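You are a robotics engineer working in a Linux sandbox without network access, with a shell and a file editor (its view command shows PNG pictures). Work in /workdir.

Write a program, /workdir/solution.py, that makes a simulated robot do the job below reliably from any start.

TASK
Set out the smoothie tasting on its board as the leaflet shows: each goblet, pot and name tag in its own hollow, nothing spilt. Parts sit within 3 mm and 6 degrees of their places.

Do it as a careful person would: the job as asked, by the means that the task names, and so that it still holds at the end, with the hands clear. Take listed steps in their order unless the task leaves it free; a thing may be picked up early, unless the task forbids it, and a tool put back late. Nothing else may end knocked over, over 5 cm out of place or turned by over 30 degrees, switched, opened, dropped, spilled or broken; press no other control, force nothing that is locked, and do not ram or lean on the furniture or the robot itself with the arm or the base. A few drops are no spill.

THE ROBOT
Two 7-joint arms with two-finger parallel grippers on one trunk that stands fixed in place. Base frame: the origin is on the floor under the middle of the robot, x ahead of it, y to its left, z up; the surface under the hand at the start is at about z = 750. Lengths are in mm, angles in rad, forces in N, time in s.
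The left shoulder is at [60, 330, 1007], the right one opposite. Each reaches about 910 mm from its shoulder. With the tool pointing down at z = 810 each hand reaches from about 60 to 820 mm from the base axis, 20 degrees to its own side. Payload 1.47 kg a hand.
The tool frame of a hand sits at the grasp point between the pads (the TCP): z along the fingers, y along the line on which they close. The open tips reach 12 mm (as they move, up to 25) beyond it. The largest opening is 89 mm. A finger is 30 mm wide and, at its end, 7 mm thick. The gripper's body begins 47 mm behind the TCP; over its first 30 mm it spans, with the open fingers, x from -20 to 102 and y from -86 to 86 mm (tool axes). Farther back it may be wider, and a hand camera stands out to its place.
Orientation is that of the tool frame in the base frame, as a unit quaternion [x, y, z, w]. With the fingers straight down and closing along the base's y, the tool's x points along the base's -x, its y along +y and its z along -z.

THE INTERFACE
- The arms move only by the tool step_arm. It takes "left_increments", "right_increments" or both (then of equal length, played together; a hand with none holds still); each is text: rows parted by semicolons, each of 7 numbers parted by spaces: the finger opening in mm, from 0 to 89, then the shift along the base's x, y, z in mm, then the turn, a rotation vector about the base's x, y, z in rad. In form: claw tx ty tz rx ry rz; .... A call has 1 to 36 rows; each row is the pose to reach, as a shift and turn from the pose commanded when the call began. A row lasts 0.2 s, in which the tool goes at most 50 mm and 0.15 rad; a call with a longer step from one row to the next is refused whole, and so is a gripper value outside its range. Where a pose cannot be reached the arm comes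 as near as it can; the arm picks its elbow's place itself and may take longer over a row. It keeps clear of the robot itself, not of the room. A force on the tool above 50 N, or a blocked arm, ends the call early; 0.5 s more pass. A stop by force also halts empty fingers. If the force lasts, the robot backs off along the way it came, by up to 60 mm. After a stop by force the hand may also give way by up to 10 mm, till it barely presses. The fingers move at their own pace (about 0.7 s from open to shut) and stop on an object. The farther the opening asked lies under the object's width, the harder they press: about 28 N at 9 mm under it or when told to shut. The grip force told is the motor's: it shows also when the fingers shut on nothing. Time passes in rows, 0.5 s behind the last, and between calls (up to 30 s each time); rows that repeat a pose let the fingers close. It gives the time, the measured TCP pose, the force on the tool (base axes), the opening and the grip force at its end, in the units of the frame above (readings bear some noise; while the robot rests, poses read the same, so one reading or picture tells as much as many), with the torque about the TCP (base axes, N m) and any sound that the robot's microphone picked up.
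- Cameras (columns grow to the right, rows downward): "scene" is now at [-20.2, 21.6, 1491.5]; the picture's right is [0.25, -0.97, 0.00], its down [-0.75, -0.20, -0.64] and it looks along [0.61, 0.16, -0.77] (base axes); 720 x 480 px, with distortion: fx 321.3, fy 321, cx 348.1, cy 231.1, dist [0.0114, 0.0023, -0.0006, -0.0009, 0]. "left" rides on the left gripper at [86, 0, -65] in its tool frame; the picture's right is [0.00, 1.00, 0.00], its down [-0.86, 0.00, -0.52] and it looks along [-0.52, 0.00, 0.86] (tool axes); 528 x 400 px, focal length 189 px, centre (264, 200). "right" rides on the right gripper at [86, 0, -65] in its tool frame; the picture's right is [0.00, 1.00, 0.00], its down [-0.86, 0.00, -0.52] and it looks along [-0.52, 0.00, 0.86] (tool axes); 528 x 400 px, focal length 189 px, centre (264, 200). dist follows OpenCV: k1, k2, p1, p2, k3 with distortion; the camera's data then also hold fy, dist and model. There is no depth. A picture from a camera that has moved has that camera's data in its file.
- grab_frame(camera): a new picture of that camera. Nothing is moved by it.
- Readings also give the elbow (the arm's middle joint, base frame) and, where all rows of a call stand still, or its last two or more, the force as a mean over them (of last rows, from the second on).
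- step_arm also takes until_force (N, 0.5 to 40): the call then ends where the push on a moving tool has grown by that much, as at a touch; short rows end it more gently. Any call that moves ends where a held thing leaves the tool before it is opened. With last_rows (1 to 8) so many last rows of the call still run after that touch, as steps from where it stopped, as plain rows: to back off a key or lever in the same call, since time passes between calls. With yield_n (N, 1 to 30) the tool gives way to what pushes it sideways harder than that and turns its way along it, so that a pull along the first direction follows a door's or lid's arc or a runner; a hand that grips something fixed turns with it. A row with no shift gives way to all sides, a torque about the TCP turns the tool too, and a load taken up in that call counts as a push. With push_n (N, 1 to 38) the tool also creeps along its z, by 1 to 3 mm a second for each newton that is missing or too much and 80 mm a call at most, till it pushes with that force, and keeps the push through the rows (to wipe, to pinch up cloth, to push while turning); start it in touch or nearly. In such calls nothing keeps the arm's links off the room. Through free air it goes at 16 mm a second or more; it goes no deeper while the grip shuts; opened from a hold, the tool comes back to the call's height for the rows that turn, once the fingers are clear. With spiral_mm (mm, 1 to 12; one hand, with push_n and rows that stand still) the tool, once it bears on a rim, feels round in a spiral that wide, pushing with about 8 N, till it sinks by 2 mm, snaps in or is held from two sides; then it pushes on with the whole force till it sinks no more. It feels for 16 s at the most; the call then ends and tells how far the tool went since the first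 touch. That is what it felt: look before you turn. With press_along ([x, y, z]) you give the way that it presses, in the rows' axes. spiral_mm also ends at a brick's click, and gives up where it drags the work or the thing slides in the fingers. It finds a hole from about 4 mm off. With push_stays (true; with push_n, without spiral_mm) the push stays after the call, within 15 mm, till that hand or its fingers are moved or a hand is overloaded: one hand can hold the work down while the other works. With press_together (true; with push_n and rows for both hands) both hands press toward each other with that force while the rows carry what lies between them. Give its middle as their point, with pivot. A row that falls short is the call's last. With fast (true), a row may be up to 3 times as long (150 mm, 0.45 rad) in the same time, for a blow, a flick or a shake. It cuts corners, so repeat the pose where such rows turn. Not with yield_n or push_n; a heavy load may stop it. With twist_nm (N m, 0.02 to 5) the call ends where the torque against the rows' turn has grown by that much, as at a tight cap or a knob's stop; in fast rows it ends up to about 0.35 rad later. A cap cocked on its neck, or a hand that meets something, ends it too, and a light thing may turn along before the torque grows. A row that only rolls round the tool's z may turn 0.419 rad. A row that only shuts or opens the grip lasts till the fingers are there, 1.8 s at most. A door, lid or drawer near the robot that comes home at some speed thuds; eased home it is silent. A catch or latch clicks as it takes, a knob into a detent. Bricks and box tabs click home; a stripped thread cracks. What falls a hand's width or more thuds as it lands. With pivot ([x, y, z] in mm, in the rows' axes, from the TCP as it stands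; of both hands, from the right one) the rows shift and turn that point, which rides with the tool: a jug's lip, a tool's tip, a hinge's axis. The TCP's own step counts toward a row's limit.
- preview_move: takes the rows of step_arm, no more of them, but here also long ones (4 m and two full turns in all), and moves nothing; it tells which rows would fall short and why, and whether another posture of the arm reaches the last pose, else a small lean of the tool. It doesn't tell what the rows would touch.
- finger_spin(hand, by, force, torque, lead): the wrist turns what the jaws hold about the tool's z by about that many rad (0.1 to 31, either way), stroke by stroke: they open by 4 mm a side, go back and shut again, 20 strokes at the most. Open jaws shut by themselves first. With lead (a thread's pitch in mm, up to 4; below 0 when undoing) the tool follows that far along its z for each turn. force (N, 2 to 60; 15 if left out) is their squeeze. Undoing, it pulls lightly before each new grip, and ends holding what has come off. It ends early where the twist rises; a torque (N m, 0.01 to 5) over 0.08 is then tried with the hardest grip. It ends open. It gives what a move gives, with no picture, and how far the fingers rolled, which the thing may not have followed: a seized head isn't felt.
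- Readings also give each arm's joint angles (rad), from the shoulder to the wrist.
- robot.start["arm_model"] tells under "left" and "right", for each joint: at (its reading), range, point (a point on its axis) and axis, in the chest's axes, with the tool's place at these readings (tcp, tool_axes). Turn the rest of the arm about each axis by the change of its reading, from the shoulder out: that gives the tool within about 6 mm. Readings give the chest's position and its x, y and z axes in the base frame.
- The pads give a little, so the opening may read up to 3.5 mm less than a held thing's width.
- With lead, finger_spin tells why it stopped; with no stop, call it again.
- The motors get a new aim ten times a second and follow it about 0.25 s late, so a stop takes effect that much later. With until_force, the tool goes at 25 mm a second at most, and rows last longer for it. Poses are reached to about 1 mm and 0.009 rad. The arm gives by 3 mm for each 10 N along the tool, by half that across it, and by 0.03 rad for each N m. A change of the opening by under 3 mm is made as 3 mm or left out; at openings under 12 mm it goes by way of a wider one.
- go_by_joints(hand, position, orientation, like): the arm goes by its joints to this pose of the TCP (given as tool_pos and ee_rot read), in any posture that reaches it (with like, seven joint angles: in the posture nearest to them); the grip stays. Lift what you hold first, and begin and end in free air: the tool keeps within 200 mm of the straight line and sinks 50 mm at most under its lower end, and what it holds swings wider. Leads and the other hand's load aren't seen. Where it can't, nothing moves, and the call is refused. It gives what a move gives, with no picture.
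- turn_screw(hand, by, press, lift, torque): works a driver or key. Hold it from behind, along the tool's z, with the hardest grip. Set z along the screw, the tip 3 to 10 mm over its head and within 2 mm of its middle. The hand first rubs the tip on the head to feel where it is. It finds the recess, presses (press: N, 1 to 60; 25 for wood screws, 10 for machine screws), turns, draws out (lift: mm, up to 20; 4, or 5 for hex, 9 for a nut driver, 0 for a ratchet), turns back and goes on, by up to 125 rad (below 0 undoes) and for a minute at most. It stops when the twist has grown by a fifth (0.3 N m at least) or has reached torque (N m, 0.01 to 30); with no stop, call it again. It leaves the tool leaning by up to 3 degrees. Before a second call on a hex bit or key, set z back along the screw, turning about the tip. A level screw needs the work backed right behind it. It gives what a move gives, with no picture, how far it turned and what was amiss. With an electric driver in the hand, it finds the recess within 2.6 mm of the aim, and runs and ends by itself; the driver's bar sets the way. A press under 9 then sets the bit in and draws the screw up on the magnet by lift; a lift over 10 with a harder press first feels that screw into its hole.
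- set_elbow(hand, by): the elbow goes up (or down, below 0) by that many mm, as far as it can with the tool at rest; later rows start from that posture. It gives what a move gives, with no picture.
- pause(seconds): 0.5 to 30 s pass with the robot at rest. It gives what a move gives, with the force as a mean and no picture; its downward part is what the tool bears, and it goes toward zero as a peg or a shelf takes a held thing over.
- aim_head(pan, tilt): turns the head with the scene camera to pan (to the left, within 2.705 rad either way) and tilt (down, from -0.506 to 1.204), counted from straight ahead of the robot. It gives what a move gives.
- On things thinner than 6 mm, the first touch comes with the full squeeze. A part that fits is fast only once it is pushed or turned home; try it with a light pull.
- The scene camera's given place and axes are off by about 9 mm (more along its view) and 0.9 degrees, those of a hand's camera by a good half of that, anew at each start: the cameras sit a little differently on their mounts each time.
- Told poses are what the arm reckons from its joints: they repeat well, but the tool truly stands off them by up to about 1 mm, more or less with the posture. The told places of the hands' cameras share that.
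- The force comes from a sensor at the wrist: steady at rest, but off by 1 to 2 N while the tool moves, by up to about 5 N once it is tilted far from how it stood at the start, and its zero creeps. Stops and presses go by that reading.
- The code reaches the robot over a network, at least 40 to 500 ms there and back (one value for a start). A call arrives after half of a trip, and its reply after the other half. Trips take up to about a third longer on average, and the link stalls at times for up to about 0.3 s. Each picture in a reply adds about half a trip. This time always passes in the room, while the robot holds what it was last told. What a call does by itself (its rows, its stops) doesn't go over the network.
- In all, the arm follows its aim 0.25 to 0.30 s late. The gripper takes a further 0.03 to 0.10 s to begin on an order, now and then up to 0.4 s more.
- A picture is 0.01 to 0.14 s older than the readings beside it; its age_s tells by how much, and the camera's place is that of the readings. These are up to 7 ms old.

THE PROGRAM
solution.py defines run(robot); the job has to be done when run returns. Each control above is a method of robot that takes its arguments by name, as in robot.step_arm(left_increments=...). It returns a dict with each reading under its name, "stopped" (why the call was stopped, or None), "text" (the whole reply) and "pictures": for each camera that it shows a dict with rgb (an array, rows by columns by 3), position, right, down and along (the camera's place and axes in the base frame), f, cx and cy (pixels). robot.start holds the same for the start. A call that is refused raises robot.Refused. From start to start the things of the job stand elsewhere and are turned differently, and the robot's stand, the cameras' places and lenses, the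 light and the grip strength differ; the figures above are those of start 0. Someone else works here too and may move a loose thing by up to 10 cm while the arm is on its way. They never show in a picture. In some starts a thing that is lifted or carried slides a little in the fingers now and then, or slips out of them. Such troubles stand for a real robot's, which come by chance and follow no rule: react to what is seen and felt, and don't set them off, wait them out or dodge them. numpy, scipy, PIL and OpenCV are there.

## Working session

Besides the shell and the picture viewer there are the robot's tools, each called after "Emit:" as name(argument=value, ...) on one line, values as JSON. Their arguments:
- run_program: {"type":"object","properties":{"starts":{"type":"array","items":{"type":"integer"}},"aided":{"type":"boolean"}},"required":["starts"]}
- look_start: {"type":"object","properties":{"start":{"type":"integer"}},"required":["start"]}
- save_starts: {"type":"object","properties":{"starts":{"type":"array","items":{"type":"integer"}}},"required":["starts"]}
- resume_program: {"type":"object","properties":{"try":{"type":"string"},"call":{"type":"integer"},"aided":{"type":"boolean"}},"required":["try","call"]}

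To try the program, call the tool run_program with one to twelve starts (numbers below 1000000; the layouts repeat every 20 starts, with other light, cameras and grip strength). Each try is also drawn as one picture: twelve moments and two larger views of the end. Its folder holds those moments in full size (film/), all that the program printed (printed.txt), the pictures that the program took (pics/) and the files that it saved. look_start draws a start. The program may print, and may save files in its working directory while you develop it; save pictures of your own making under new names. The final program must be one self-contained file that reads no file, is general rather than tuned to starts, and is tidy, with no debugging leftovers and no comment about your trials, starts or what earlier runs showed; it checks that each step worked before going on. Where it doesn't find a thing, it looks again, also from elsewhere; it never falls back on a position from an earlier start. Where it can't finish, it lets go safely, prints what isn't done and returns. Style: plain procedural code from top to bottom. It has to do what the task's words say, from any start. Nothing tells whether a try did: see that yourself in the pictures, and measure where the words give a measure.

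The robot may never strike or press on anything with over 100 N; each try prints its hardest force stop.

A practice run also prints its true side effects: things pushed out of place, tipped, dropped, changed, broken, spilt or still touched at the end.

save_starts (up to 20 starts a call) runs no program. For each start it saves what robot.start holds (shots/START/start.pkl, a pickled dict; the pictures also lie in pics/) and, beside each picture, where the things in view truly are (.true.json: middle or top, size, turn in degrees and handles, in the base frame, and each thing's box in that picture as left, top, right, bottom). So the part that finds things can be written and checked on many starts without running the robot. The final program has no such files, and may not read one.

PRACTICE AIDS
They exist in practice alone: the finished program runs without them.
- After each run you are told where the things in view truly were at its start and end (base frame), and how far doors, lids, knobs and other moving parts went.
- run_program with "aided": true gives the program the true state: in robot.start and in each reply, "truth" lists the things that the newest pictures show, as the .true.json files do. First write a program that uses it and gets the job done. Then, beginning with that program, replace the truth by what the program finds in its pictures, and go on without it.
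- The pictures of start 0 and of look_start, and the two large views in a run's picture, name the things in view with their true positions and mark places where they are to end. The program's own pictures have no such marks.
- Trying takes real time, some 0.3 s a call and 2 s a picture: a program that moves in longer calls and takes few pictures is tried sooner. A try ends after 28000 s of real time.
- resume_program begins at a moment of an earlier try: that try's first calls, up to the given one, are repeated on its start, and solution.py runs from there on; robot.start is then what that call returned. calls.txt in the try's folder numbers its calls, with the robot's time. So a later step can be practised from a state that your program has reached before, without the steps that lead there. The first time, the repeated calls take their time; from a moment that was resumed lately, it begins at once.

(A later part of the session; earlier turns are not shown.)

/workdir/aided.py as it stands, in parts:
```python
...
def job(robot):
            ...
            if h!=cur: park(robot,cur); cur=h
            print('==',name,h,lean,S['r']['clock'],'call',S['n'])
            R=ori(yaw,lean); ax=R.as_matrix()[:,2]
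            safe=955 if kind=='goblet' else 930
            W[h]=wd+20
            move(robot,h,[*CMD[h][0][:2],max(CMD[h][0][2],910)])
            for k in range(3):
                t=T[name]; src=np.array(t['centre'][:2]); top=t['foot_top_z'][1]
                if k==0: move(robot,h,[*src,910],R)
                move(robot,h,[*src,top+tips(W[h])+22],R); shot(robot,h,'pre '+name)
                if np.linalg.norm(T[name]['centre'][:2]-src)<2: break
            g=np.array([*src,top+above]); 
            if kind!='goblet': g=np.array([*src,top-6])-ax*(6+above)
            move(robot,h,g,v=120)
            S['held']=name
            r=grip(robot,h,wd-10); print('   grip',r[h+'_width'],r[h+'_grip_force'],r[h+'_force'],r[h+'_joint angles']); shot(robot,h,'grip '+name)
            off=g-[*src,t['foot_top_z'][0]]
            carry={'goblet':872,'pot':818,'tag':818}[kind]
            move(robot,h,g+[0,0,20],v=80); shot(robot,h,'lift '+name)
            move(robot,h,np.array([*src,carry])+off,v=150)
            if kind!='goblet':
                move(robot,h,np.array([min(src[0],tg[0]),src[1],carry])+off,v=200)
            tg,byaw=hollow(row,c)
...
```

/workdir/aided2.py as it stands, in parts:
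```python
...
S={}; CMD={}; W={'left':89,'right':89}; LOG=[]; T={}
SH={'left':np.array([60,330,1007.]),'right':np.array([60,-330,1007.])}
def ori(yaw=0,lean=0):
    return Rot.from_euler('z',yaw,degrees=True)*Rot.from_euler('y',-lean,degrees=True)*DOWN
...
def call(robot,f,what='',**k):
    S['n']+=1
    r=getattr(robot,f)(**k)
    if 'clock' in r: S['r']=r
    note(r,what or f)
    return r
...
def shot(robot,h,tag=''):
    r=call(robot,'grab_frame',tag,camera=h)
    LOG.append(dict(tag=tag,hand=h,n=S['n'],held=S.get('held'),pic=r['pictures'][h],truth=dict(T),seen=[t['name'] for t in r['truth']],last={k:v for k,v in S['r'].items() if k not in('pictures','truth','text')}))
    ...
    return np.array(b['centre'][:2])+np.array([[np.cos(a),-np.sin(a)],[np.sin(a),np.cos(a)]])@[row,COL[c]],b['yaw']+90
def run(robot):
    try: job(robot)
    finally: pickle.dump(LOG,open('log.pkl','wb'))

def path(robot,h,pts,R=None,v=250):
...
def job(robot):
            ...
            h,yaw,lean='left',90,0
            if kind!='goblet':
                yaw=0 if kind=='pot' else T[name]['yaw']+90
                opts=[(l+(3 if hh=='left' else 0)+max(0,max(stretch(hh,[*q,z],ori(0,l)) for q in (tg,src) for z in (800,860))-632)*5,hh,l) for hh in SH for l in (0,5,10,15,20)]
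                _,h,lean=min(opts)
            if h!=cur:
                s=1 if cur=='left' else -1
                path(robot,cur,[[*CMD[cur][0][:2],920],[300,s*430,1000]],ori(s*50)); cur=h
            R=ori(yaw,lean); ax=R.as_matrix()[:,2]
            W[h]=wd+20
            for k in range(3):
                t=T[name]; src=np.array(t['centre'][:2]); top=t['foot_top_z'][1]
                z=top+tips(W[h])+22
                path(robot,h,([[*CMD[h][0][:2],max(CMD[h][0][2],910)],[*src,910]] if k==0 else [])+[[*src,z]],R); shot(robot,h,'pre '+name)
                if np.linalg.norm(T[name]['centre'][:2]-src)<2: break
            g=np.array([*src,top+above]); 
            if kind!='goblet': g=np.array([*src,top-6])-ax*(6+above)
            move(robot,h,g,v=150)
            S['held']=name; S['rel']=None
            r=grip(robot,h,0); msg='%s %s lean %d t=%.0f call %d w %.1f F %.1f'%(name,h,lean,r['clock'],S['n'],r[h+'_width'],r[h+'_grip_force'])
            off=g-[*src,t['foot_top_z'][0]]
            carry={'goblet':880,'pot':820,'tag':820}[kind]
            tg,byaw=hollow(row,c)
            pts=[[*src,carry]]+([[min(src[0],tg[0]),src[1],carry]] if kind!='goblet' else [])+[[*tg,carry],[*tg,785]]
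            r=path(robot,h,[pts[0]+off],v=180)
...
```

View /workdir/pics/a.png

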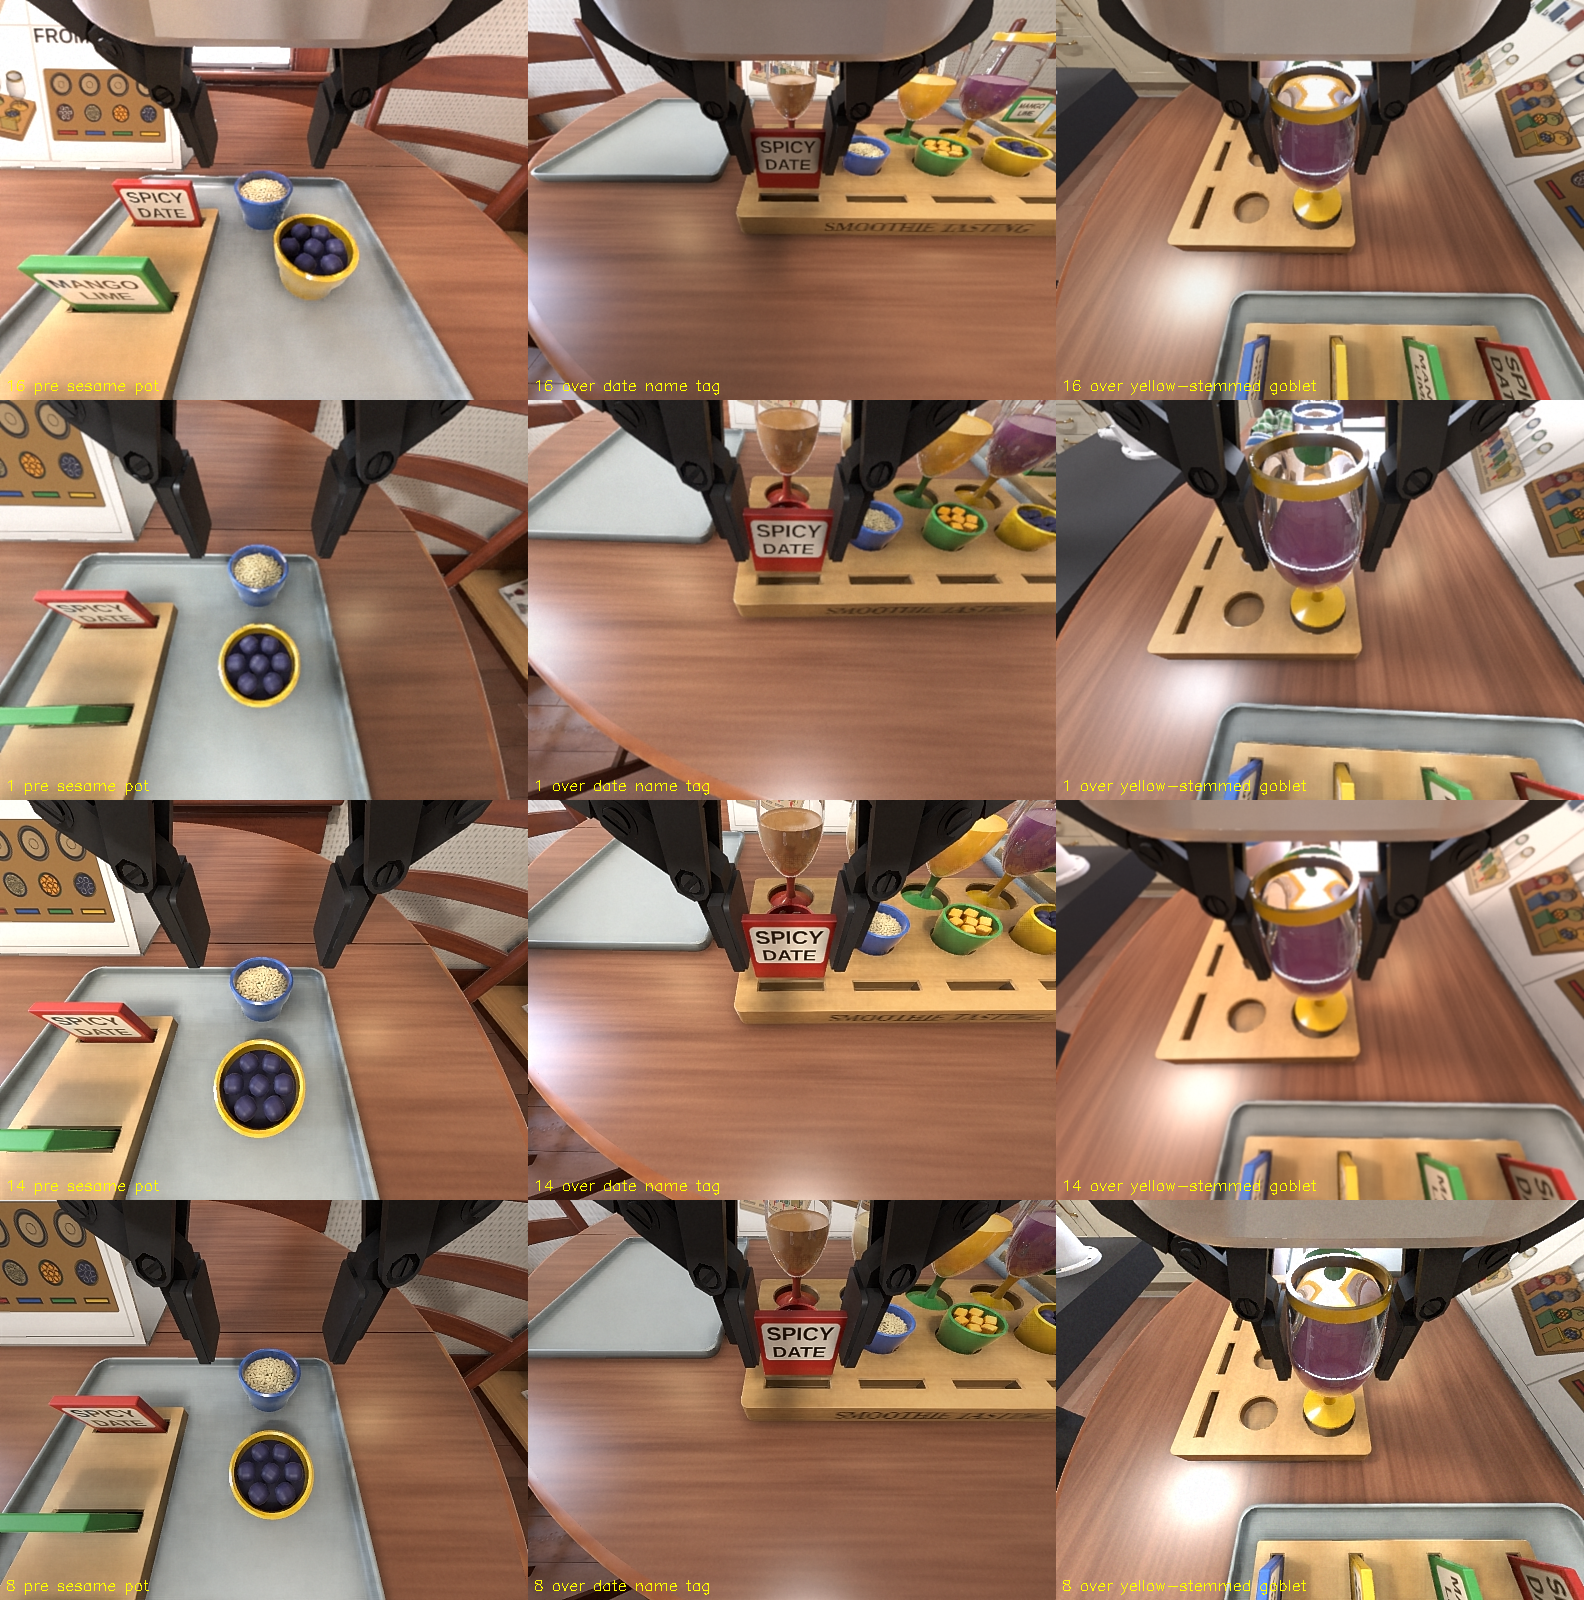

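```bash
cd /workdir; python3 - <<'E'
s=open('aided2.py').read()
s=s.replace("def run(robot):\n    try: job(robot)","OUT=open('out.txt','w')\nimport builtins\ndef print(*a): builtins.print(*a,file=OUT,flush=True)\ndef like(h,p,R):\n    z=R.as_matrix()[:,2]; x=R.as_matrix()[:,0]; v=np.array(p)-246.5*z-SH[h]; s=1 if h=='right' else -1\n    az=np.arctan2(v[1],v[0]); r=np.hypot(v[0],v[1])-76; d=min(np.hypot(r,v[2]),648); a,b=297.7,351.2\n    j2=np.pi/2-np.arctan2(v[2],r)-np.arccos((a*a+d*d-b*b)/(2*a*d))-.177; j4=np.pi-np.arccos((a*a+b*b-d*d)/(2*a*b))+.4\n    yaw=np.arctan2(-x[1],-x[0])\n    return [s*az,j2,0,j4,0,np.pi-j2-j4,float(np.clip(s*(az-yaw)-np.pi,-3,3))]\ndef run(robot):\n    try: job(robot)")
s=s.replace("""            R=ori(yaw,lean); ax=""","""            if kind=='pot' and h=='right': yaw=min(0,np.degrees(np.arctan2(src[1]+330,src[0]-60))-22)
            R=ori(yaw,lean); ax=""")
s=s.replace("""                path(robot,h,([[*CMD[h][0][:2],max(CMD[h][0][2],910)],[*src,910]] if k==0 else [])+[[*src,z]],R); shot(robot,h,'pre '+name)""",
"""                if k==0:
                    path(robot,h,[[*CMD[h][0][:2],max(CMD[h][0][2],945)]]); p=np.array([*src,945.]); j0=S['r'][h+'_joint angles']; t1=S['r']['clock']
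                    try:
                        r=call(robot,'go_by_joints',hand=h,position=list(p),orientation=list(R.as_quat()),like=like(h,p,R)); CMD[h]=(p,R)
                        print('     joints',j0,np.round(like(h,p,R),2),r[h+'_joint angles'],round(r['clock']-t1,1),r['stopped'])
                    except robot.Refused as e: print('   REFUSED',e); path(robot,h,[p-[0,0,35]],R)
                path(robot,h,[[*src,z]],R); shot(robot,h,'pre '+name)""")
s=s.replace("g=np.array([*src,top-6])-ax*(6+above)","g=np.array([*src,t['foot_top_z'][0]+{'pot':14,'tag':21}[kind]+15*np.sin(np.radians(lean))])-ax*23.5")
open('aided2.py','w').write(s)
E
cp aided2.py solution.py
```

```text
(no output)
```

Emit:
run_program(starts=[0,3,4,5,6,7,9,10,11,12,13,15], aided=true)

```text
start 0: the program ran to its end; ended at 279 s after 184 calls; force stops 0; side effects: none; picture: runs/007_start0/film.png
truly, at the start (base frame, mm): tasting board middle [496.0, 219.0, 761.0], turned -90.0 degrees; red-stemmed goblet middle [663.0, 544.0, 806.0], turned -90.0 degrees; date pot middle [574.0, -109.0, 769.0], turned -90.0 degrees; date name tag middle [670.0, -16.0, 776.0], turned -90.0 degrees; blue-stemmed goblet middle [548.0, 454.0, 806.0], turned -90.0 degrees; sesame pot middle [702.0, -109.0, 769.0], turned -90.0 degrees; sesame name tag middle [508.0, -16.0, 776.0], turned -90.0 degrees; green-stemmed goblet middle [663.0, 454.0, 806.0], turned -90.0 degrees; mango pot middle [510.0, -109.0, 769.0], turned -90.0 degrees; mango name tag middle [616.0, -16.0, 776.0], turned -90.0 degrees; yellow-stemmed goblet middle [548.0, 544.0, 806.0], turned -90.0 degrees; berry pot middle [638.0, -109.0, 769.0], turned -90.0 degrees; berry name tag middle [562.0,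 -16.0, 776.0], turned -90.0 degrees; garnish tray middle [606.0, -61.0, 757.0], turned -90.0 degrees
truly, at the end (base frame, mm): tasting board middle [496.0, 219.0, 761.0], turned -90.0 degrees; red-stemmed goblet middle [546.0, 324.0, 815.0], turned -90.0 degrees; date pot middle [480.0, 323.0, 778.0], turned -90.0 degrees; date name tag middle [433.0, 323.0, 785.0], turned -90.0 degrees; blue-stemmed goblet middle [546.0, 254.0, 815.0], turned -90.0 degrees; sesame pot middle [480.0, 255.0, 778.0], turned -87.0 degrees; sesame name tag middle [431.0, 255.0, 785.0], turned -90.0 degrees; green-stemmed goblet middle [546.0, 185.0, 815.0], turned -90.0 degrees; mango pot middle [480.0, 185.0, 778.0], turned -90.0 degrees; mango name tag middle [432.0, 185.0, 785.0], turned -90.0 degrees; yellow-stemmed goblet middle [546.0, 114.0, 815.0], turned -90.0 degrees; berry pot middle [480.0, 115.0, 778.0], turned -89.0 degrees; berry name tag middle [432.0, 115.0, 785.0], turned -90.0 degrees; goblet tray middle [606.0, 499.0, 756.0], turned -90.0 degrees

start 3: the program ran to its end; ended at 308 s after 182 calls; force stops 0; side effects: none; picture: runs/007_start3/film.png
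truly, at the start (base frame, mm): tasting board middle [496.0, 69.0, 761.0], turned -90.0 degrees; red-stemmed goblet middle [664.0, 394.0, 806.0], turned -90.0 degrees; date pot middle [574.0, -259.0, 769.0], turned -90.0 degrees; date name tag middle [670.0, -166.0, 776.0], turned -90.0 degrees; blue-stemmed goblet middle [549.0, 304.0, 806.0], turned -90.0 degrees; sesame pot middle [702.0, -259.0, 769.0], turned -90.0 degrees; sesame name tag middle [508.0, -166.0, 776.0], turned -90.0 degrees; green-stemmed goblet middle [664.0, 304.0, 806.0], turned -90.0 degrees; mango pot middle [510.0, -259.0, 769.0], turned -90.0 degrees; mango name tag middle [616.0, -166.0, 776.0], turned -90.0 degrees; yellow-stemmed goblet middle [549.0, 394.0, 806.0], turned -90.0 degrees; berry pot middle [638.0, -259.0, 769.0], turned -90.0 degrees; berry name tag middle [562.0, -166.0, 776.0], turned -90.0 degrees; garnish tray middle [606.0, -211.0, 757.0], turned -90.0 degrees
truly, at the end (base frame, mm): tasting board middle [496.0, 69.0, 761.0], turned -90.0 degrees; red-stemmed goblet middle [546.0, 174.0, 815.0], turned -90.0 degrees; date pot middle [480.0, 175.0, 778.0], turned -77.0 degrees; date name tag middle [432.0, 175.0, 785.0], turned -90.0 degrees; blue-stemmed goblet middle [546.0, 104.0, 815.0], turned -90.0 degrees; sesame pot middle [480.0, 105.0, 778.0], turned -75.0 degrees; sesame name tag middle [432.0, 105.0, 785.0], turned -90.0 degrees; green-stemmed goblet middle [547.0, 34.0, 815.0], turned -90.0 degrees; mango pot middle [480.0, 35.0, 778.0], turned -77.0 degrees; mango name tag middle [431.0, 35.0, 785.0], turned -90.0 degrees; yellow-stemmed goblet middle [546.0, -37.0, 815.0], turned -90.0 degrees; berry pot middle [480.0, -35.0, 778.0], turned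 -76.0 degrees; berry name tag middle [432.0, -36.0, 785.0], turned -90.0 degrees; goblet tray middle [606.0, 349.0, 756.0], turned -90.0 degrees

start 4: the program ran to its end; ended at 298 s after 182 calls; force stops 0; side effects: none; picture: runs/007_start4/film.png
truly, at the start (base frame, mm): tasting board middle [496.0, 19.0, 761.0], turned -90.0 degrees; red-stemmed goblet middle [664.0, 344.0, 806.0], turned -90.0 degrees; date pot middle [574.0, -309.0, 769.0], turned -90.0 degrees; date name tag middle [670.0, -216.0, 776.0], turned -90.0 degrees; blue-stemmed goblet middle [549.0, 254.0, 806.0], turned -90.0 degrees; sesame pot middle [702.0, -309.0, 769.0], turned -90.0 degrees; sesame name tag middle [508.0, -216.0, 776.0], turned -90.0 degrees; green-stemmed goblet middle [664.0, 254.0, 806.0], turned -90.0 degrees; mango pot middle [510.0, -309.0, 769.0], turned -90.0 degrees; mango name tag middle [616.0, -216.0, 776.0], turned -90.0 degrees; yellow-stemmed goblet middle [549.0, 344.0, 806.0], turned -90.0 degrees; berry pot middle [638.0, -309.0, 769.0], turned -90.0 degrees; berry name tag middle [562.0, -216.0, 776.0], turned -90.0 degrees; garnish tray middle [606.0, -261.0, 757.0], turned -90.0 degrees; goblet tray middle [606.0, 299.0, 756.0], turned -90.0 degrees; smoothie tasting leaflet middle [856.0, 19.0, 883.0], turned -90.0 degrees
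truly, at the end (base frame, mm): tasting board middle [496.0, 19.0, 761.0], turned -90.0 degrees; red-stemmed goblet middle [546.0, 124.0, 815.0], turned -90.0 degrees; date pot middle [480.0, 124.0, 778.0], turned -70.0 degrees; date name tag middle [432.0, 124.0, 785.0], turned -90.0 degrees; blue-stemmed goblet middle [547.0, 53.0, 815.0], turned -90.0 degrees; sesame pot middle [481.0, 54.0, 778.0], turned -76.0 degrees; sesame name tag middle [432.0, 54.0, 785.0], turned -90.0 degrees; green-stemmed goblet middle [547.0, -17.0, 815.0], turned -90.0 degrees; mango pot middle [480.0, -16.0, 778.0], turned -71.0 degrees; mango name tag middle [433.0, -16.0, 785.0], turned -90.0 degrees; yellow-stemmed goblet middle [547.0, -86.0, 815.0], turned -90.0 degrees; berry pot middle [479.0, -87.0, 778.0], turned -70.0 degrees; berry name tag middle [432.0, -86.0, 785.0], turned -90.0 degrees; goblet tray middle [606.0, 299.0, 756.0], turned -90.0 degrees; garnish tray middle [606.0, -261.0, 757.0], turned -90.0 degrees

start 5: the program ran to its end; ended at 265 s after 188 calls; force stops 0; side effects: none; picture: runs/007_start5/film.png
truly, at the start (base frame, mm): tasting board middle [546.0, 69.0, 761.0], turned -90.0 degrees; red-stemmed goblet middle [714.0, 394.0, 806.0], turned -90.0 degrees; date pot middle [624.0, -259.0, 769.0], turned -90.0 degrees; date name tag middle [720.0, -166.0, 776.0], turned -90.0 degrees; blue-stemmed goblet middle [599.0, 304.0, 806.0], turned -90.0 degrees; sesame pot middle [752.0, -259.0, 769.0], turned -90.0 degrees; sesame name tag middle [558.0, -166.0, 776.0], turned -90.0 degrees; green-stemmed goblet middle [714.0, 304.0, 806.0], turned -90.0 degrees; mango pot middle [560.0, -259.0, 769.0], turned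 -90.0 degrees; mango name tag middle [666.0, -166.0, 776.0], turned -90.0 degrees; yellow-stemmed goblet middle [599.0, 394.0, 806.0], turned -90.0 degrees; berry pot middle [688.0, -259.0, 769.0], turned -90.0 degrees; berry name tag middle [612.0, -166.0, 776.0], turned -90.0 degrees; garnish tray middle [656.0, -211.0, 757.0], turned -90.0 degrees; goblet tray middle [656.0, 349.0, 756.0], turned -90.0 degrees
truly, at the end (base frame, mm): tasting board middle [546.0, 69.0, 761.0], turned -90.0 degrees; red-stemmed goblet middle [596.0, 174.0, 815.0], turned -90.0 degrees; date pot middle [531.0, 173.0, 778.0], turned -76.0 degrees; date name tag middle [483.0, 173.0, 785.0], turned -90.0 degrees; blue-stemmed goblet middle [596.0, 103.0, 815.0], turned -90.0 degrees; sesame pot middle [530.0, 103.0, 778.0], turned -75.0 degrees; sesame name tag middle [482.0, 103.0, 785.0], turned -90.0 degrees; green-stemmed goblet middle [596.0, 34.0, 815.0], turned -90.0 degrees; mango pot middle [530.0, 33.0, 778.0], turned -77.0 degrees; mango name tag middle [481.0, 33.0, 785.0], turned -90.0 degrees; yellow-stemmed goblet middle [596.0, -36.0, 815.0], turned -90.0 degrees; berry pot middle [613.0, -209.0, 769.0], turned -91.0 degrees; berry name tag middle [588.0, -150.0, 767.0], turned 8.0 degrees; goblet tray middle [656.0, 349.0, 756.0], turned -90.0 degrees

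start 6: the program ran to its end; ended at 291 s after 182 calls; force stops 0; side effects: none; picture: runs/007_start6/film.png
truly, at the start (base frame, mm): tasting board middle [546.0, 169.0, 761.0], turned -90.0 degrees; red-stemmed goblet middle [714.0, 494.0, 806.0], turned -90.0 degrees; date pot middle [624.0, -159.0, 769.0], turned -90.0 degrees; date name tag middle [720.0, -66.0, 776.0], turned -90.0 degrees; blue-stemmed goblet middle [599.0, 404.0, 806.0], turned -90.0 degrees; sesame pot middle [752.0, -159.0, 769.0], turned -90.0 degrees; sesame name tag middle [558.0, -66.0, 776.0], turned -90.0 degrees; green-stemmed goblet middle [714.0, 404.0, 806.0], turned -90.0 degrees; mango pot middle [560.0, -159.0, 769.0], turned -90.0 degrees; mango name tag middle [666.0, -66.0, 776.0], turned -90.0 degrees; yellow-stemmed goblet middle [599.0, 494.0, 806.0], turned -90.0 degrees; berry pot middle [688.0, -159.0, 769.0], turned -90.0 degrees; berry name tag middle [612.0, -66.0, 776.0], turned -90.0 degrees; garnish tray middle [656.0, -111.0, 757.0], turned -90.0 degrees; goblet tray middle [656.0, 449.0, 756.0], turned -90.0 degrees
truly, at the end (base frame, mm): tasting board middle [546.0, 169.0, 761.0], turned -90.0 degrees; red-stemmed goblet middle [596.0, 273.0, 815.0], turned -90.0 degrees; date pot middle [530.0, 274.0, 778.0], turned -90.0 degrees; date name tag middle [482.0, 274.0, 785.0], turned -90.0 degrees; blue-stemmed goblet middle [596.0, 204.0, 815.0], turned -90.0 degrees; sesame pot middle [530.0, 204.0, 778.0], turned -82.0 degrees; sesame name tag middle [483.0, 205.0, 785.0], turned -90.0 degrees; green-stemmed goblet middle [596.0, 134.0, 815.0], turned -90.0 degrees; mango pot middle [530.0, 134.0, 778.0], turned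 -87.0 degrees; mango name tag middle [482.0, 134.0, 785.0], turned -90.0 degrees; yellow-stemmed goblet middle [596.0, 64.0, 815.0], turned -90.0 degrees; berry pot middle [530.0, 64.0, 778.0], turned -83.0 degrees; berry name tag middle [482.0, 64.0, 785.0], turned -90.0 degrees; goblet tray middle [656.0, 449.0, 756.0], turned -90.0 degrees

start 7: the program ran to its end; ended at 285 s after 182 calls; force stops 0; side effects: none; picture: runs/007_start7/film.png
truly, at the start (base frame, mm): tasting board middle [496.0, 119.0, 761.0], turned -90.0 degrees; red-stemmed goblet middle [664.0, 444.0, 806.0], turned -90.0 degrees; date pot middle [574.0, -209.0, 769.0], turned -90.0 degrees; date name tag middle [670.0, -116.0, 776.0], turned -90.0 degrees; blue-stemmed goblet middle [549.0, 354.0, 806.0], turned -90.0 degrees; sesame pot middle [702.0, -209.0, 769.0], turned -90.0 degrees; sesame name tag middle [508.0, -116.0, 776.0], turned -90.0 degrees; green-stemmed goblet middle [664.0, 354.0, 806.0], turned -90.0 degrees; mango pot middle [510.0, -209.0, 769.0], turned -90.0 degrees; mango name tag middle [616.0, -116.0, 776.0], turned -90.0 degrees; yellow-stemmed goblet middle [549.0, 444.0, 806.0], turned -90.0 degrees; berry pot middle [638.0, -209.0, 769.0], turned -90.0 degrees; berry name tag middle [562.0, -116.0, 776.0], turned -90.0 degrees; garnish tray middle [606.0, -161.0, 757.0], turned -90.0 degrees; goblet tray middle [606.0, 399.0, 756.0], turned -90.0 degrees
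truly, at the end (base frame, mm): tasting board middle [496.0, 119.0, 761.0], turned -90.0 degrees; red-stemmed goblet middle [546.0, 224.0, 815.0], turned -90.0 degrees; date pot middle [480.0, 225.0, 778.0], turned -81.0 degrees; date name tag middle [431.0, 225.0, 785.0], turned -90.0 degrees; blue-stemmed goblet middle [547.0, 154.0, 815.0], turned -90.0 degrees; sesame pot middle [480.0, 155.0, 778.0], turned -79.0 degrees; sesame name tag middle [432.0, 155.0, 785.0], turned -90.0 degrees; green-stemmed goblet middle [547.0, 83.0, 815.0], turned -90.0 degrees; mango pot middle [481.0, 85.0, 778.0], turned -83.0 degrees; mango name tag middle [432.0, 84.0, 785.0], turned -90.0 degrees; yellow-stemmed goblet middle [547.0, 14.0, 815.0], turned -90.0 degrees; berry pot middle [480.0, 15.0, 778.0], turned -79.0 degrees; berry name tag middle [432.0, 15.0, 785.0], turned -90.0 degrees; goblet tray middle [606.0, 399.0, 756.0], turned -90.0 degrees

start 9: the program ran to its end; ended at 339 s after 182 calls; force stops 0; side effects: none; picture: runs/007_start9/film.png
truly, at the start (base frame, mm): tasting board middle [446.0, 69.0, 761.0], turned -90.0 degrees; red-stemmed goblet middle [613.0, 394.0, 806.0], turned -90.0 degrees; date pot middle [524.0, -259.0, 769.0], turned -90.0 degrees; date name tag middle [620.0, -166.0, 776.0], turned -90.0 degrees; blue-stemmed goblet middle [498.0, 304.0, 806.0], turned -90.0 degrees; sesame pot middle [652.0, -259.0, 769.0], turned -90.0 degrees; sesame name tag middle [458.0, -166.0, 776.0], turned -90.0 degrees; green-stemmed goblet middle [613.0, 304.0, 806.0], turned -90.0 degrees; mango pot middle [460.0, -259.0, 769.0], turned -90.0 degrees; mango name tag middle [566.0, -166.0, 776.0], turned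 -90.0 degrees; yellow-stemmed goblet middle [498.0, 394.0, 806.0], turned -90.0 degrees; berry pot middle [588.0, -259.0, 769.0], turned -90.0 degrees; berry name tag middle [512.0, -166.0, 776.0], turned -90.0 degrees; garnish tray middle [556.0, -211.0, 757.0], turned -90.0 degrees
truly, at the end (base frame, mm): tasting board middle [446.0, 69.0, 761.0], turned -90.0 degrees; red-stemmed goblet middle [497.0, 174.0, 815.0], turned -90.0 degrees; date pot middle [430.0, 174.0, 778.0], turned -77.0 degrees; date name tag middle [382.0, 175.0, 785.0], turned -90.0 degrees; blue-stemmed goblet middle [496.0, 104.0, 815.0], turned -90.0 degrees; sesame pot middle [430.0, 104.0, 778.0], turned -75.0 degrees; sesame name tag middle [382.0, 104.0, 785.0], turned -90.0 degrees; green-stemmed goblet middle [497.0, 33.0, 815.0], turned -90.0 degrees; mango pot middle [430.0, 34.0, 778.0], turned -78.0 degrees; mango name tag middle [382.0, 34.0, 785.0], turned -90.0 degrees; yellow-stemmed goblet middle [496.0, -37.0, 815.0], turned -90.0 degrees; berry pot middle [431.0, -36.0, 778.0], turned -76.0 degrees; berry name tag middle [382.0, -35.0, 785.0], turned -90.0 degrees; goblet tray middle [556.0, 349.0, 756.0], turned -90.0 degrees; garnish tray middle [556.0, -211.0, 757.0], turned -90.0 degrees

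start 10: the program ran to its end; ended at 275 s after 184 calls; force stops 0; side effects: none; picture: runs/007_start10/film.png
truly, at the start (base frame, mm): tasting board middle [446.0, 69.0, 761.0], turned -90.0 degrees; red-stemmed goblet middle [614.0, 394.0, 806.0], turned -90.0 degrees; date pot middle [524.0, -259.0, 769.0], turned -90.0 degrees; date name tag middle [620.0, -166.0, 776.0], turned -90.0 degrees; blue-stemmed goblet middle [499.0, 304.0, 806.0], turned -90.0 degrees; sesame pot middle [652.0, -259.0, 769.0], turned -90.0 degrees; sesame name tag middle [458.0, -166.0, 776.0], turned -90.0 degrees; green-stemmed goblet middle [614.0, 304.0, 806.0], turned -90.0 degrees; mango pot middle [460.0, -259.0, 769.0], turned -90.0 degrees; mango name tag middle [566.0, -166.0, 776.0], turned -90.0 degrees; yellow-stemmed goblet middle [499.0, 394.0, 806.0], turned -90.0 degrees; berry pot middle [588.0, -259.0, 769.0], turned -90.0 degrees; berry name tag middle [512.0, -166.0, 776.0], turned -90.0 degrees; garnish tray middle [556.0, -211.0, 757.0], turned -90.0 degrees; smoothie tasting leaflet middle [806.0, 69.0, 883.0], turned -90.0 degrees; goblet tray middle [556.0, 349.0, 756.0], turned -90.0 degrees
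truly, at the end (base frame, mm): tasting board middle [446.0, 69.0, 761.0], turned -90.0 degrees; red-stemmed goblet middle [496.0, 173.0, 815.0], turned -90.0 degrees; date pot middle [431.0, 173.0, 778.0], turned -77.0 degrees; date name tag middle [382.0, 174.0, 785.0], turned -90.0 degrees; blue-stemmed goblet middle [496.0, 104.0, 815.0], turned -90.0 degrees; sesame pot middle [431.0, 104.0, 778.0], turned -76.0 degrees; sesame name tag middle [382.0, 104.0, 785.0], turned -90.0 degrees; green-stemmed goblet middle [496.0, 34.0, 815.0], turned -90.0 degrees; mango pot middle [430.0, 35.0, 778.0], turned -78.0 degrees; mango name tag middle [382.0, 34.0, 785.0], turned -90.0 degrees; yellow-stemmed goblet middle [496.0, -37.0, 815.0], turned -90.0 degrees; berry pot middle [430.0, -36.0, 778.0], turned -76.0 degrees; berry name tag middle [382.0, -35.0, 785.0], turned -90.0 degrees; goblet tray middle [556.0, 349.0, 756.0], turned -90.0 degrees; garnish tray middle [556.0, -211.0, 757.0], turned -90.0 degrees

start 11: the program ran to its end; ended at 261 s after 182 calls; force stops 0; side effects: none; picture: runs/007_start11/film.png
truly, at the start (base frame, mm): tasting board middle [446.0, 169.0, 761.0], turned -90.0 degrees; red-stemmed goblet middle [614.0, 494.0, 806.0], turned -90.0 degrees; date pot middle [524.0, -159.0, 769.0], turned -90.0 degrees; date name tag middle [620.0, -66.0, 776.0], turned -90.0 degrees; blue-stemmed goblet middle [499.0, 404.0, 806.0], turned -90.0 degrees; sesame pot middle [652.0, -159.0, 769.0], turned -90.0 degrees; sesame name tag middle [458.0, -66.0, 776.0], turned -90.0 degrees; green-stemmed goblet middle [614.0, 404.0, 806.0], turned -90.0 degrees; mango pot middle [460.0, -159.0, 769.0], turned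 -90.0 degrees; mango name tag middle [566.0, -66.0, 776.0], turned -90.0 degrees; yellow-stemmed goblet middle [499.0, 494.0, 806.0], turned -90.0 degrees; berry pot middle [588.0, -159.0, 769.0], turned -90.0 degrees; berry name tag middle [512.0, -66.0, 776.0], turned -90.0 degrees; garnish tray middle [556.0, -111.0, 757.0], turned -90.0 degrees; goblet tray middle [556.0, 449.0, 756.0], turned -90.0 degrees; smoothie tasting leaflet middle [806.0, 169.0, 883.0], turned -90.0 degrees
truly, at the end (base frame, mm): tasting board middle [446.0, 169.0, 761.0], turned -90.0 degrees; red-stemmed goblet middle [496.0, 274.0, 815.0], turned -90.0 degrees; date pot middle [430.0, 274.0, 778.0], turned -90.0 degrees; date name tag middle [383.0, 274.0, 785.0], turned -90.0 degrees; blue-stemmed goblet middle [496.0, 204.0, 815.0], turned -90.0 degrees; sesame pot middle [430.0, 205.0, 778.0], turned -84.0 degrees; sesame name tag middle [382.0, 204.0, 785.0], turned -90.0 degrees; green-stemmed goblet middle [496.0, 133.0, 815.0], turned -90.0 degrees; mango pot middle [430.0, 134.0, 778.0], turned -90.0 degrees; mango name tag middle [382.0, 134.0, 785.0], turned -90.0 degrees; yellow-stemmed goblet middle [496.0, 64.0, 815.0], turned -90.0 degrees; berry pot middle [430.0, 65.0, 778.0], turned -86.0 degrees; berry name tag middle [383.0, 64.0, 785.0], turned -90.0 degrees; goblet tray middle [556.0, 449.0, 756.0], turned -90.0 degrees

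start 12: the program ran to its end; ended at 320 s after 185 calls; force stops 0; side effects: none; picture: runs/007_start12/film.png
truly, at the start (base frame, mm): tasting board middle [389.0, 18.0, 761.0], turned -88.0 degrees; red-stemmed goblet middle [564.0, 344.0, 806.0], turned -90.0 degrees; date pot middle [474.0, -309.0, 769.0], turned -90.0 degrees; date name tag middle [570.0, -216.0, 776.0], turned -90.0 degrees; blue-stemmed goblet middle [449.0, 254.0, 806.0], turned -90.0 degrees; sesame pot middle [602.0, -309.0, 769.0], turned -90.0 degrees; sesame name tag middle [408.0, -216.0, 776.0], turned -90.0 degrees; green-stemmed goblet middle [564.0, 254.0, 806.0], turned -90.0 degrees; mango pot middle [410.0, -309.0, 769.0], turned -90.0 degrees; mango name tag middle [516.0, -216.0, 776.0], turned -90.0 degrees; yellow-stemmed goblet middle [449.0, 344.0, 806.0], turned -90.0 degrees; berry pot middle [538.0, -309.0, 769.0], turned -90.0 degrees; berry name tag middle [462.0, -216.0, 776.0], turned -90.0 degrees; smoothie tasting leaflet middle [756.0, 19.0, 883.0], turned -90.0 degrees; garnish tray middle [506.0, -261.0, 757.0], turned -90.0 degrees; goblet tray middle [506.0, 299.0, 756.0], turned -90.0 degrees
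truly, at the end (base frame, mm): tasting board middle [389.0, 18.0, 761.0], turned -88.0 degrees; red-stemmed goblet middle [435.0, 125.0, 815.0], turned -88.0 degrees; date pot middle [369.0, 122.0, 778.0], turned -69.0 degrees; date name tag middle [321.0, 121.0, 785.0], turned -88.0 degrees; blue-stemmed goblet middle [438.0, 54.0, 815.0], turned -88.0 degrees; sesame pot middle [372.0, 53.0, 778.0], turned -68.0 degrees; sesame name tag middle [324.0, 50.0, 785.0], turned -88.0 degrees; green-stemmed goblet middle [440.0, -16.0, 815.0], turned -88.0 degrees; mango pot middle [374.0, -18.0, 778.0], turned -70.0 degrees; mango name tag middle [327.0, -19.0, 785.0], turned -88.0 degrees; yellow-stemmed goblet middle [443.0, -85.0, 815.0], turned -88.0 degrees; berry pot middle [377.0, -88.0, 778.0], turned -69.0 degrees; berry name tag middle [330.0, -91.0, 785.0], turned -88.0 degrees; goblet tray middle [506.0, 299.0, 756.0], turned -90.0 degrees; garnish tray middle [506.0, -261.0, 757.0], turned -90.0 degrees

start 13: the program ran to its end; ended at 284 s after 182 calls; force stops 0; side effects: none; picture: runs/007_start13/film.png
truly, at the start (base frame, mm): tasting board middle [396.0, 19.0, 761.0], turned -90.0 degrees; red-stemmed goblet middle [563.0, 344.0, 806.0], turned -90.0 degrees; date pot middle [474.0, -309.0, 769.0], turned -90.0 degrees; date name tag middle [570.0, -216.0, 776.0], turned -90.0 degrees; blue-stemmed goblet middle [448.0, 254.0, 806.0], turned -90.0 degrees; sesame pot middle [602.0, -309.0, 769.0], turned -90.0 degrees; sesame name tag middle [408.0, -216.0, 776.0], turned -90.0 degrees; green-stemmed goblet middle [563.0, 254.0, 806.0], turned -90.0 degrees; mango pot middle [410.0, -309.0, 769.0], turned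 -90.0 degrees; mango name tag middle [516.0, -216.0, 776.0], turned -90.0 degrees; yellow-stemmed goblet middle [448.0, 344.0, 806.0], turned -90.0 degrees; berry pot middle [538.0, -309.0, 769.0], turned -90.0 degrees; berry name tag middle [462.0, -216.0, 776.0], turned -90.0 degrees; garnish tray middle [506.0, -261.0, 757.0], turned -90.0 degrees; smoothie tasting leaflet middle [756.0, 19.0, 883.0], turned -90.0 degrees; goblet tray middle [506.0, 299.0, 756.0], turned -90.0 degrees
truly, at the end (base frame, mm): tasting board middle [396.0, 19.0, 761.0], turned -90.0 degrees; red-stemmed goblet middle [446.0, 125.0, 815.0], turned -90.0 degrees; date pot middle [381.0, 124.0, 778.0], turned -77.0 degrees; date name tag middle [332.0, 124.0, 785.0], turned -90.0 degrees; blue-stemmed goblet middle [446.0, 53.0, 815.0], turned -90.0 degrees; sesame pot middle [380.0, 54.0, 778.0], turned -70.0 degrees; sesame name tag middle [333.0, 54.0, 785.0], turned -90.0 degrees; green-stemmed goblet middle [446.0, -16.0, 815.0], turned -95.0 degrees; mango pot middle [381.0, -16.0, 778.0], turned -72.0 degrees; mango name tag middle [332.0, -16.0, 785.0], turned -90.0 degrees; yellow-stemmed goblet middle [446.0, -87.0, 815.0], turned -90.0 degrees; berry pot middle [380.0, -86.0, 778.0], turned -71.0 degrees; berry name tag middle [332.0, -86.0, 785.0], turned -90.0 degrees; goblet tray middle [506.0, 299.0, 756.0], turned -90.0 degrees; garnish tray middle [506.0, -261.0, 757.0], turned -90.0 degrees

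start 15: the program ran to its end; ended at 280 s after 186 calls; force stops 0; side effects: none; picture: runs/007_start15/film.png
truly, at the start (base frame, mm): tasting board middle [384.0, 167.0, 761.0], turned -89.0 degrees; red-stemmed goblet middle [563.0, 494.0, 806.0], turned -90.0 degrees; date pot middle [474.0, -159.0, 769.0], turned -90.0 degrees; date name tag middle [570.0, -66.0, 776.0], turned -90.0 degrees; blue-stemmed goblet middle [448.0, 404.0, 806.0], turned -90.0 degrees; sesame pot middle [602.0, -159.0, 769.0], turned -90.0 degrees; sesame name tag middle [408.0, -66.0, 776.0], turned -90.0 degrees; green-stemmed goblet middle [563.0, 404.0, 806.0], turned -90.0 degrees; mango pot middle [410.0, -159.0, 769.0], turned -90.0 degrees; mango name tag middle [516.0, -66.0, 776.0], turned -90.0 degrees; yellow-stemmed goblet middle [448.0, 494.0, 806.0], turned -90.0 degrees; berry pot middle [538.0, -159.0, 769.0], turned -90.0 degrees; berry name tag middle [462.0, -66.0, 776.0], turned -90.0 degrees; garnish tray middle [506.0, -111.0, 757.0], turned -90.0 degrees; smoothie tasting leaflet middle [756.0, 169.0, 883.0], turned -90.0 degrees; goblet tray middle [506.0, 449.0, 756.0], turned -90.0 degrees
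truly, at the end (base frame, mm): tasting board middle [384.0, 167.0, 761.0], turned -89.0 degrees; red-stemmed goblet middle [433.0, 273.0, 815.0], turned -89.0 degrees; date pot middle [366.0, 272.0, 778.0], turned -89.0 degrees; date name tag middle [319.0, 271.0, 785.0], turned -89.0 degrees; blue-stemmed goblet middle [434.0, 203.0, 815.0], turned -89.0 degrees; sesame pot middle [368.0, 202.0, 778.0], turned -84.0 degrees; sesame name tag middle [320.0, 201.0, 785.0], turned -89.0 degrees; green-stemmed goblet middle [435.0, 133.0, 815.0], turned -89.0 degrees; mango pot middle [369.0, 131.0, 778.0], turned -83.0 degrees; mango name tag middle [320.0, 131.0, 785.0], turned -89.0 degrees; yellow-stemmed goblet middle [436.0, 62.0, 815.0], turned -89.0 degrees; berry pot middle [370.0, 61.0, 778.0], turned -87.0 degrees; berry name tag middle [321.0, 61.0, 785.0], turned -89.0 degrees; goblet tray middle [506.0, 449.0, 756.0], turned -90.0 degrees
```

```bash
cd /workdir; for d in runs/007*; do echo $d; grep -v "joints\|placed" $d/out.txt | sed "s/'size': [^]]*],//; s/'//g; s/stopped in row/row/; s/; the comman.*//" | cut -c1-210; done
```

```text
runs/007_start0
real 269.02064323425293
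runs/007_start10
   !! SLID 83 133.8 [  0.5   0.6 -22.6   0. ] -> [  1.3   1.3 -14.8   3. ] -79.0 40.3 27.0 [-0.3, -0.5, -0.8]  []
   !! SLID 97 153.2 [  0.1  -0.1 -23.1   0. ] -> [  0.5   1.  -20.7   2. ] -78.0 40.9 28.0 [-0.3, -0.2, -0.7]  []
real 282.392863035202
runs/007_start11
real 256.32235312461853
runs/007_start12
real 290.690945148468
runs/007_start13
   !! SLID 148 235.8 [ -0.4  -0.3 -21.9   0. ] -> [ -0.3  -0.5 -24.2   0. ] -90.0 46.0 22.2 [0.1, 0.4, 0.2]  []
real 277.731538772583
runs/007_start15
   !! MOVED mango pot [410.0, -159.0, 769.0] -90.0 -> [464.0, -162.0, 769.0] -84.0 0 during step_arm call 105
real 271.69895696640015
runs/007_start3
real 292.9245457649231
runs/007_start4
   !! SLID 135 225.9 [  0.    0.1 -22.4   0. ] -> [  0.4   0.3 -28.7   0. ] -90.0 46.0 27.2 [0.2, 0.4, 0.0]  []
   !! SLID 161 268.3 [ -0.1   0.2 -22.9   0. ] -> [  0.2  -0.5 -27.4   0. ] -90.0 46.0 28.2 [0.3, 0.2, -0.1]  []
real 289.2525224685669
runs/007_start5
   !! MOVED berry pot [688.0, -259.0, 769.0] -90.0 -> [642.0, -245.0, 769.0] -90.0 0 during step_arm call 117
   !! MOVED berry pot [642.0, -245.0, 769.0] -90.0 -> [632.0, -242.0, 769.0] -90.0 0 during pre berry pot call 118
   !! MOVED berry pot [632.0, -242.0, 769.0] -90.0 -> [604.0, -233.0, 769.0] -91.0 0 during step_arm call 119
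   !! MOVED berry name tag [612.0, -166.0, 776.0] -90.0 -> [616.0, -168.0, 778.0] -91.0 12 during step_arm call 123
   STOP None [ 612.1 -231.4  807.9] [ 604.  -233.   791.5] [0.119, 0.482, 0.056, 1.885, -0.01, 0.744, -2.695]
   !! MOVED berry name tag [616.0, -168.0, 778.0] -91.0 -> [613.0, -165.0, 781.0] -90.0 77 during step_arm call 124
   STOP None [ 605.1 -232.8  793.8] [ 612.1 -231.4  807.9] [0.134, 0.503, 0.045, 1.888, -0.033, 0.747, -2.672]
   !! SLID 125 177.8 [  4.9  13.8 -20.8  17. ] -> [  7.9  17.3 -85.9   0. ] -94.0 26.0 21.0 [-0.3, -0.4, -0.4]  []
   !! SLID 126 180.9 [  7.9  17.3 -85.9   0. ] -> [  81.7 -180.1  -51.2    0. ] -94.0 26.0 21.1 [-0.2, -0.1, 0.1]  []
   LOST berry pot right lean 0 t=177 call 124 w 26.0 F 20.8 [529.3 -35.9 820.2] {name: berry pot, centre: [611.0, -216.0, 769.0],  yaw: -94.0, tilt: 0, foot_top_z: [754.0, 784.0]}
{name: berry pot, centre: [611.0, -216.0, 769.0],  yaw: -94.0, tilt: 0, foot_top_z: [754.0, 784.0]}
   !! MOVED berry name tag [613.0, -165.0, 781.0] -90.0 -> [613.0, -165.0, 781.0] -96.0 77 during step_arm call 134
   STOP None [ 612.6 -215.3  829.7] [ 611.         -216.          826.36178345] [0.187, 0.471, 0.019, 1.822, -0.009, 0.845, -2.756]
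   !! MOVED berry pot [611.0, -216.0, 769.0] -94.0 -> [611.0, -220.0, 769.0] -93.0 0 during step_arm call 136
   !! MOVED berry name tag [613.0, -165.0, 781.0] -96.0 -> [611.0, -178.0, 793.0] 73.0 109 during step_arm call 136
   STOP None [ 612.6 -212.8  796.5] [ 611.  -216.   791.5] [0.206, 0.524, 0.0, 1.848, 0.009, 0.756, -2.766]
   !! MOVED date name tag [720.0, -166.0, 776.0] -90.0 -> [721.0, -161.0, 776.0] -91.0 0 during step_arm call 137
   !! MOVED sesame name tag [558.0, -166.0, 776.0] -90.0 -> [559.0, -157.0, 776.0] -91.0 0 during step_arm call 137
   !! MOVED mango name tag [666.0, -166.0, 776.0] -90.0 -> [667.0, -159.0, 776.0] -91.0 0 during step_arm call 137
   !! MOVED berry name tag [611.0, -178.0, 793.0] 73.0 -> [588.0, -149.0, 767.0] 8.0 90 during step_arm call 137
   !! MOVED garnish tray [656.0, -211.0, 757.0] -90.0 -> [656.0, -204.0, 757.0] -91.0 0 during step_arm call 137
   STOP None [ 609.3 -216.9  788.3] [ 612.6 -212.8  796.5] [0.209, 0.536, -0.007, 1.854, 0.002, 0.756, -2.756]
   !! SLID 138 196.9 [  3.7  10.9 -17.3   5. ] -> [  3.3   9.1 -89.    0. ] -91.0 36.1 13.7 [-0.3, -0.1, -0.3]  []
   !! SLID 139 199.9 [  3.3   9.1 -89.    0. ] -> [  84.2 -171.6  -53.1    0. ] -91.0 36.4 13.4 [-0.3, -0.2, -0.1]  []
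   !! SLID 141 201.9 [  84.2 -171.6  -53.1    0. ] -> [ 168.6 -342.   -52.8    0. ] -91.0 36.4 13.2 [-0.6, 0.0, -0.2]  []
   !! SLID 143 204.8 [ 168.6 -342.   -52.8    0. ] -> [ 167.5 -342.1  -25.     0. ] -91.0 36.4 12.6 [-0.2, -0.1, -0.1] row 12 (right hand): the force on the tool changed by as mu []
   !! MOVED mango name tag [667.0, -159.0, 776.0] -91.0 -> [667.0, -161.0, 776.0] -91.0 0 during step_arm call 152
   NOT UPRIGHT {name: berry name tag, centre: [588.0, -150.0, 767.0],  yaw: 8.0, tilt: 90, foot_top_z: [764.0, 770.0]}
real 277.8037531375885
runs/007_start6
   !! SLID 135 222.6 [  6.7  -0.3 -25.6   0. ] -> [  6.7   0.  -28.6   1. ] -90.0 45.9 28.0 [0.2, -0.3, -0.1]  []
real 278.3592908382416
runs/007_start7
real 276.40825176239014
runs/007_start9
real 300.7798526287079
```

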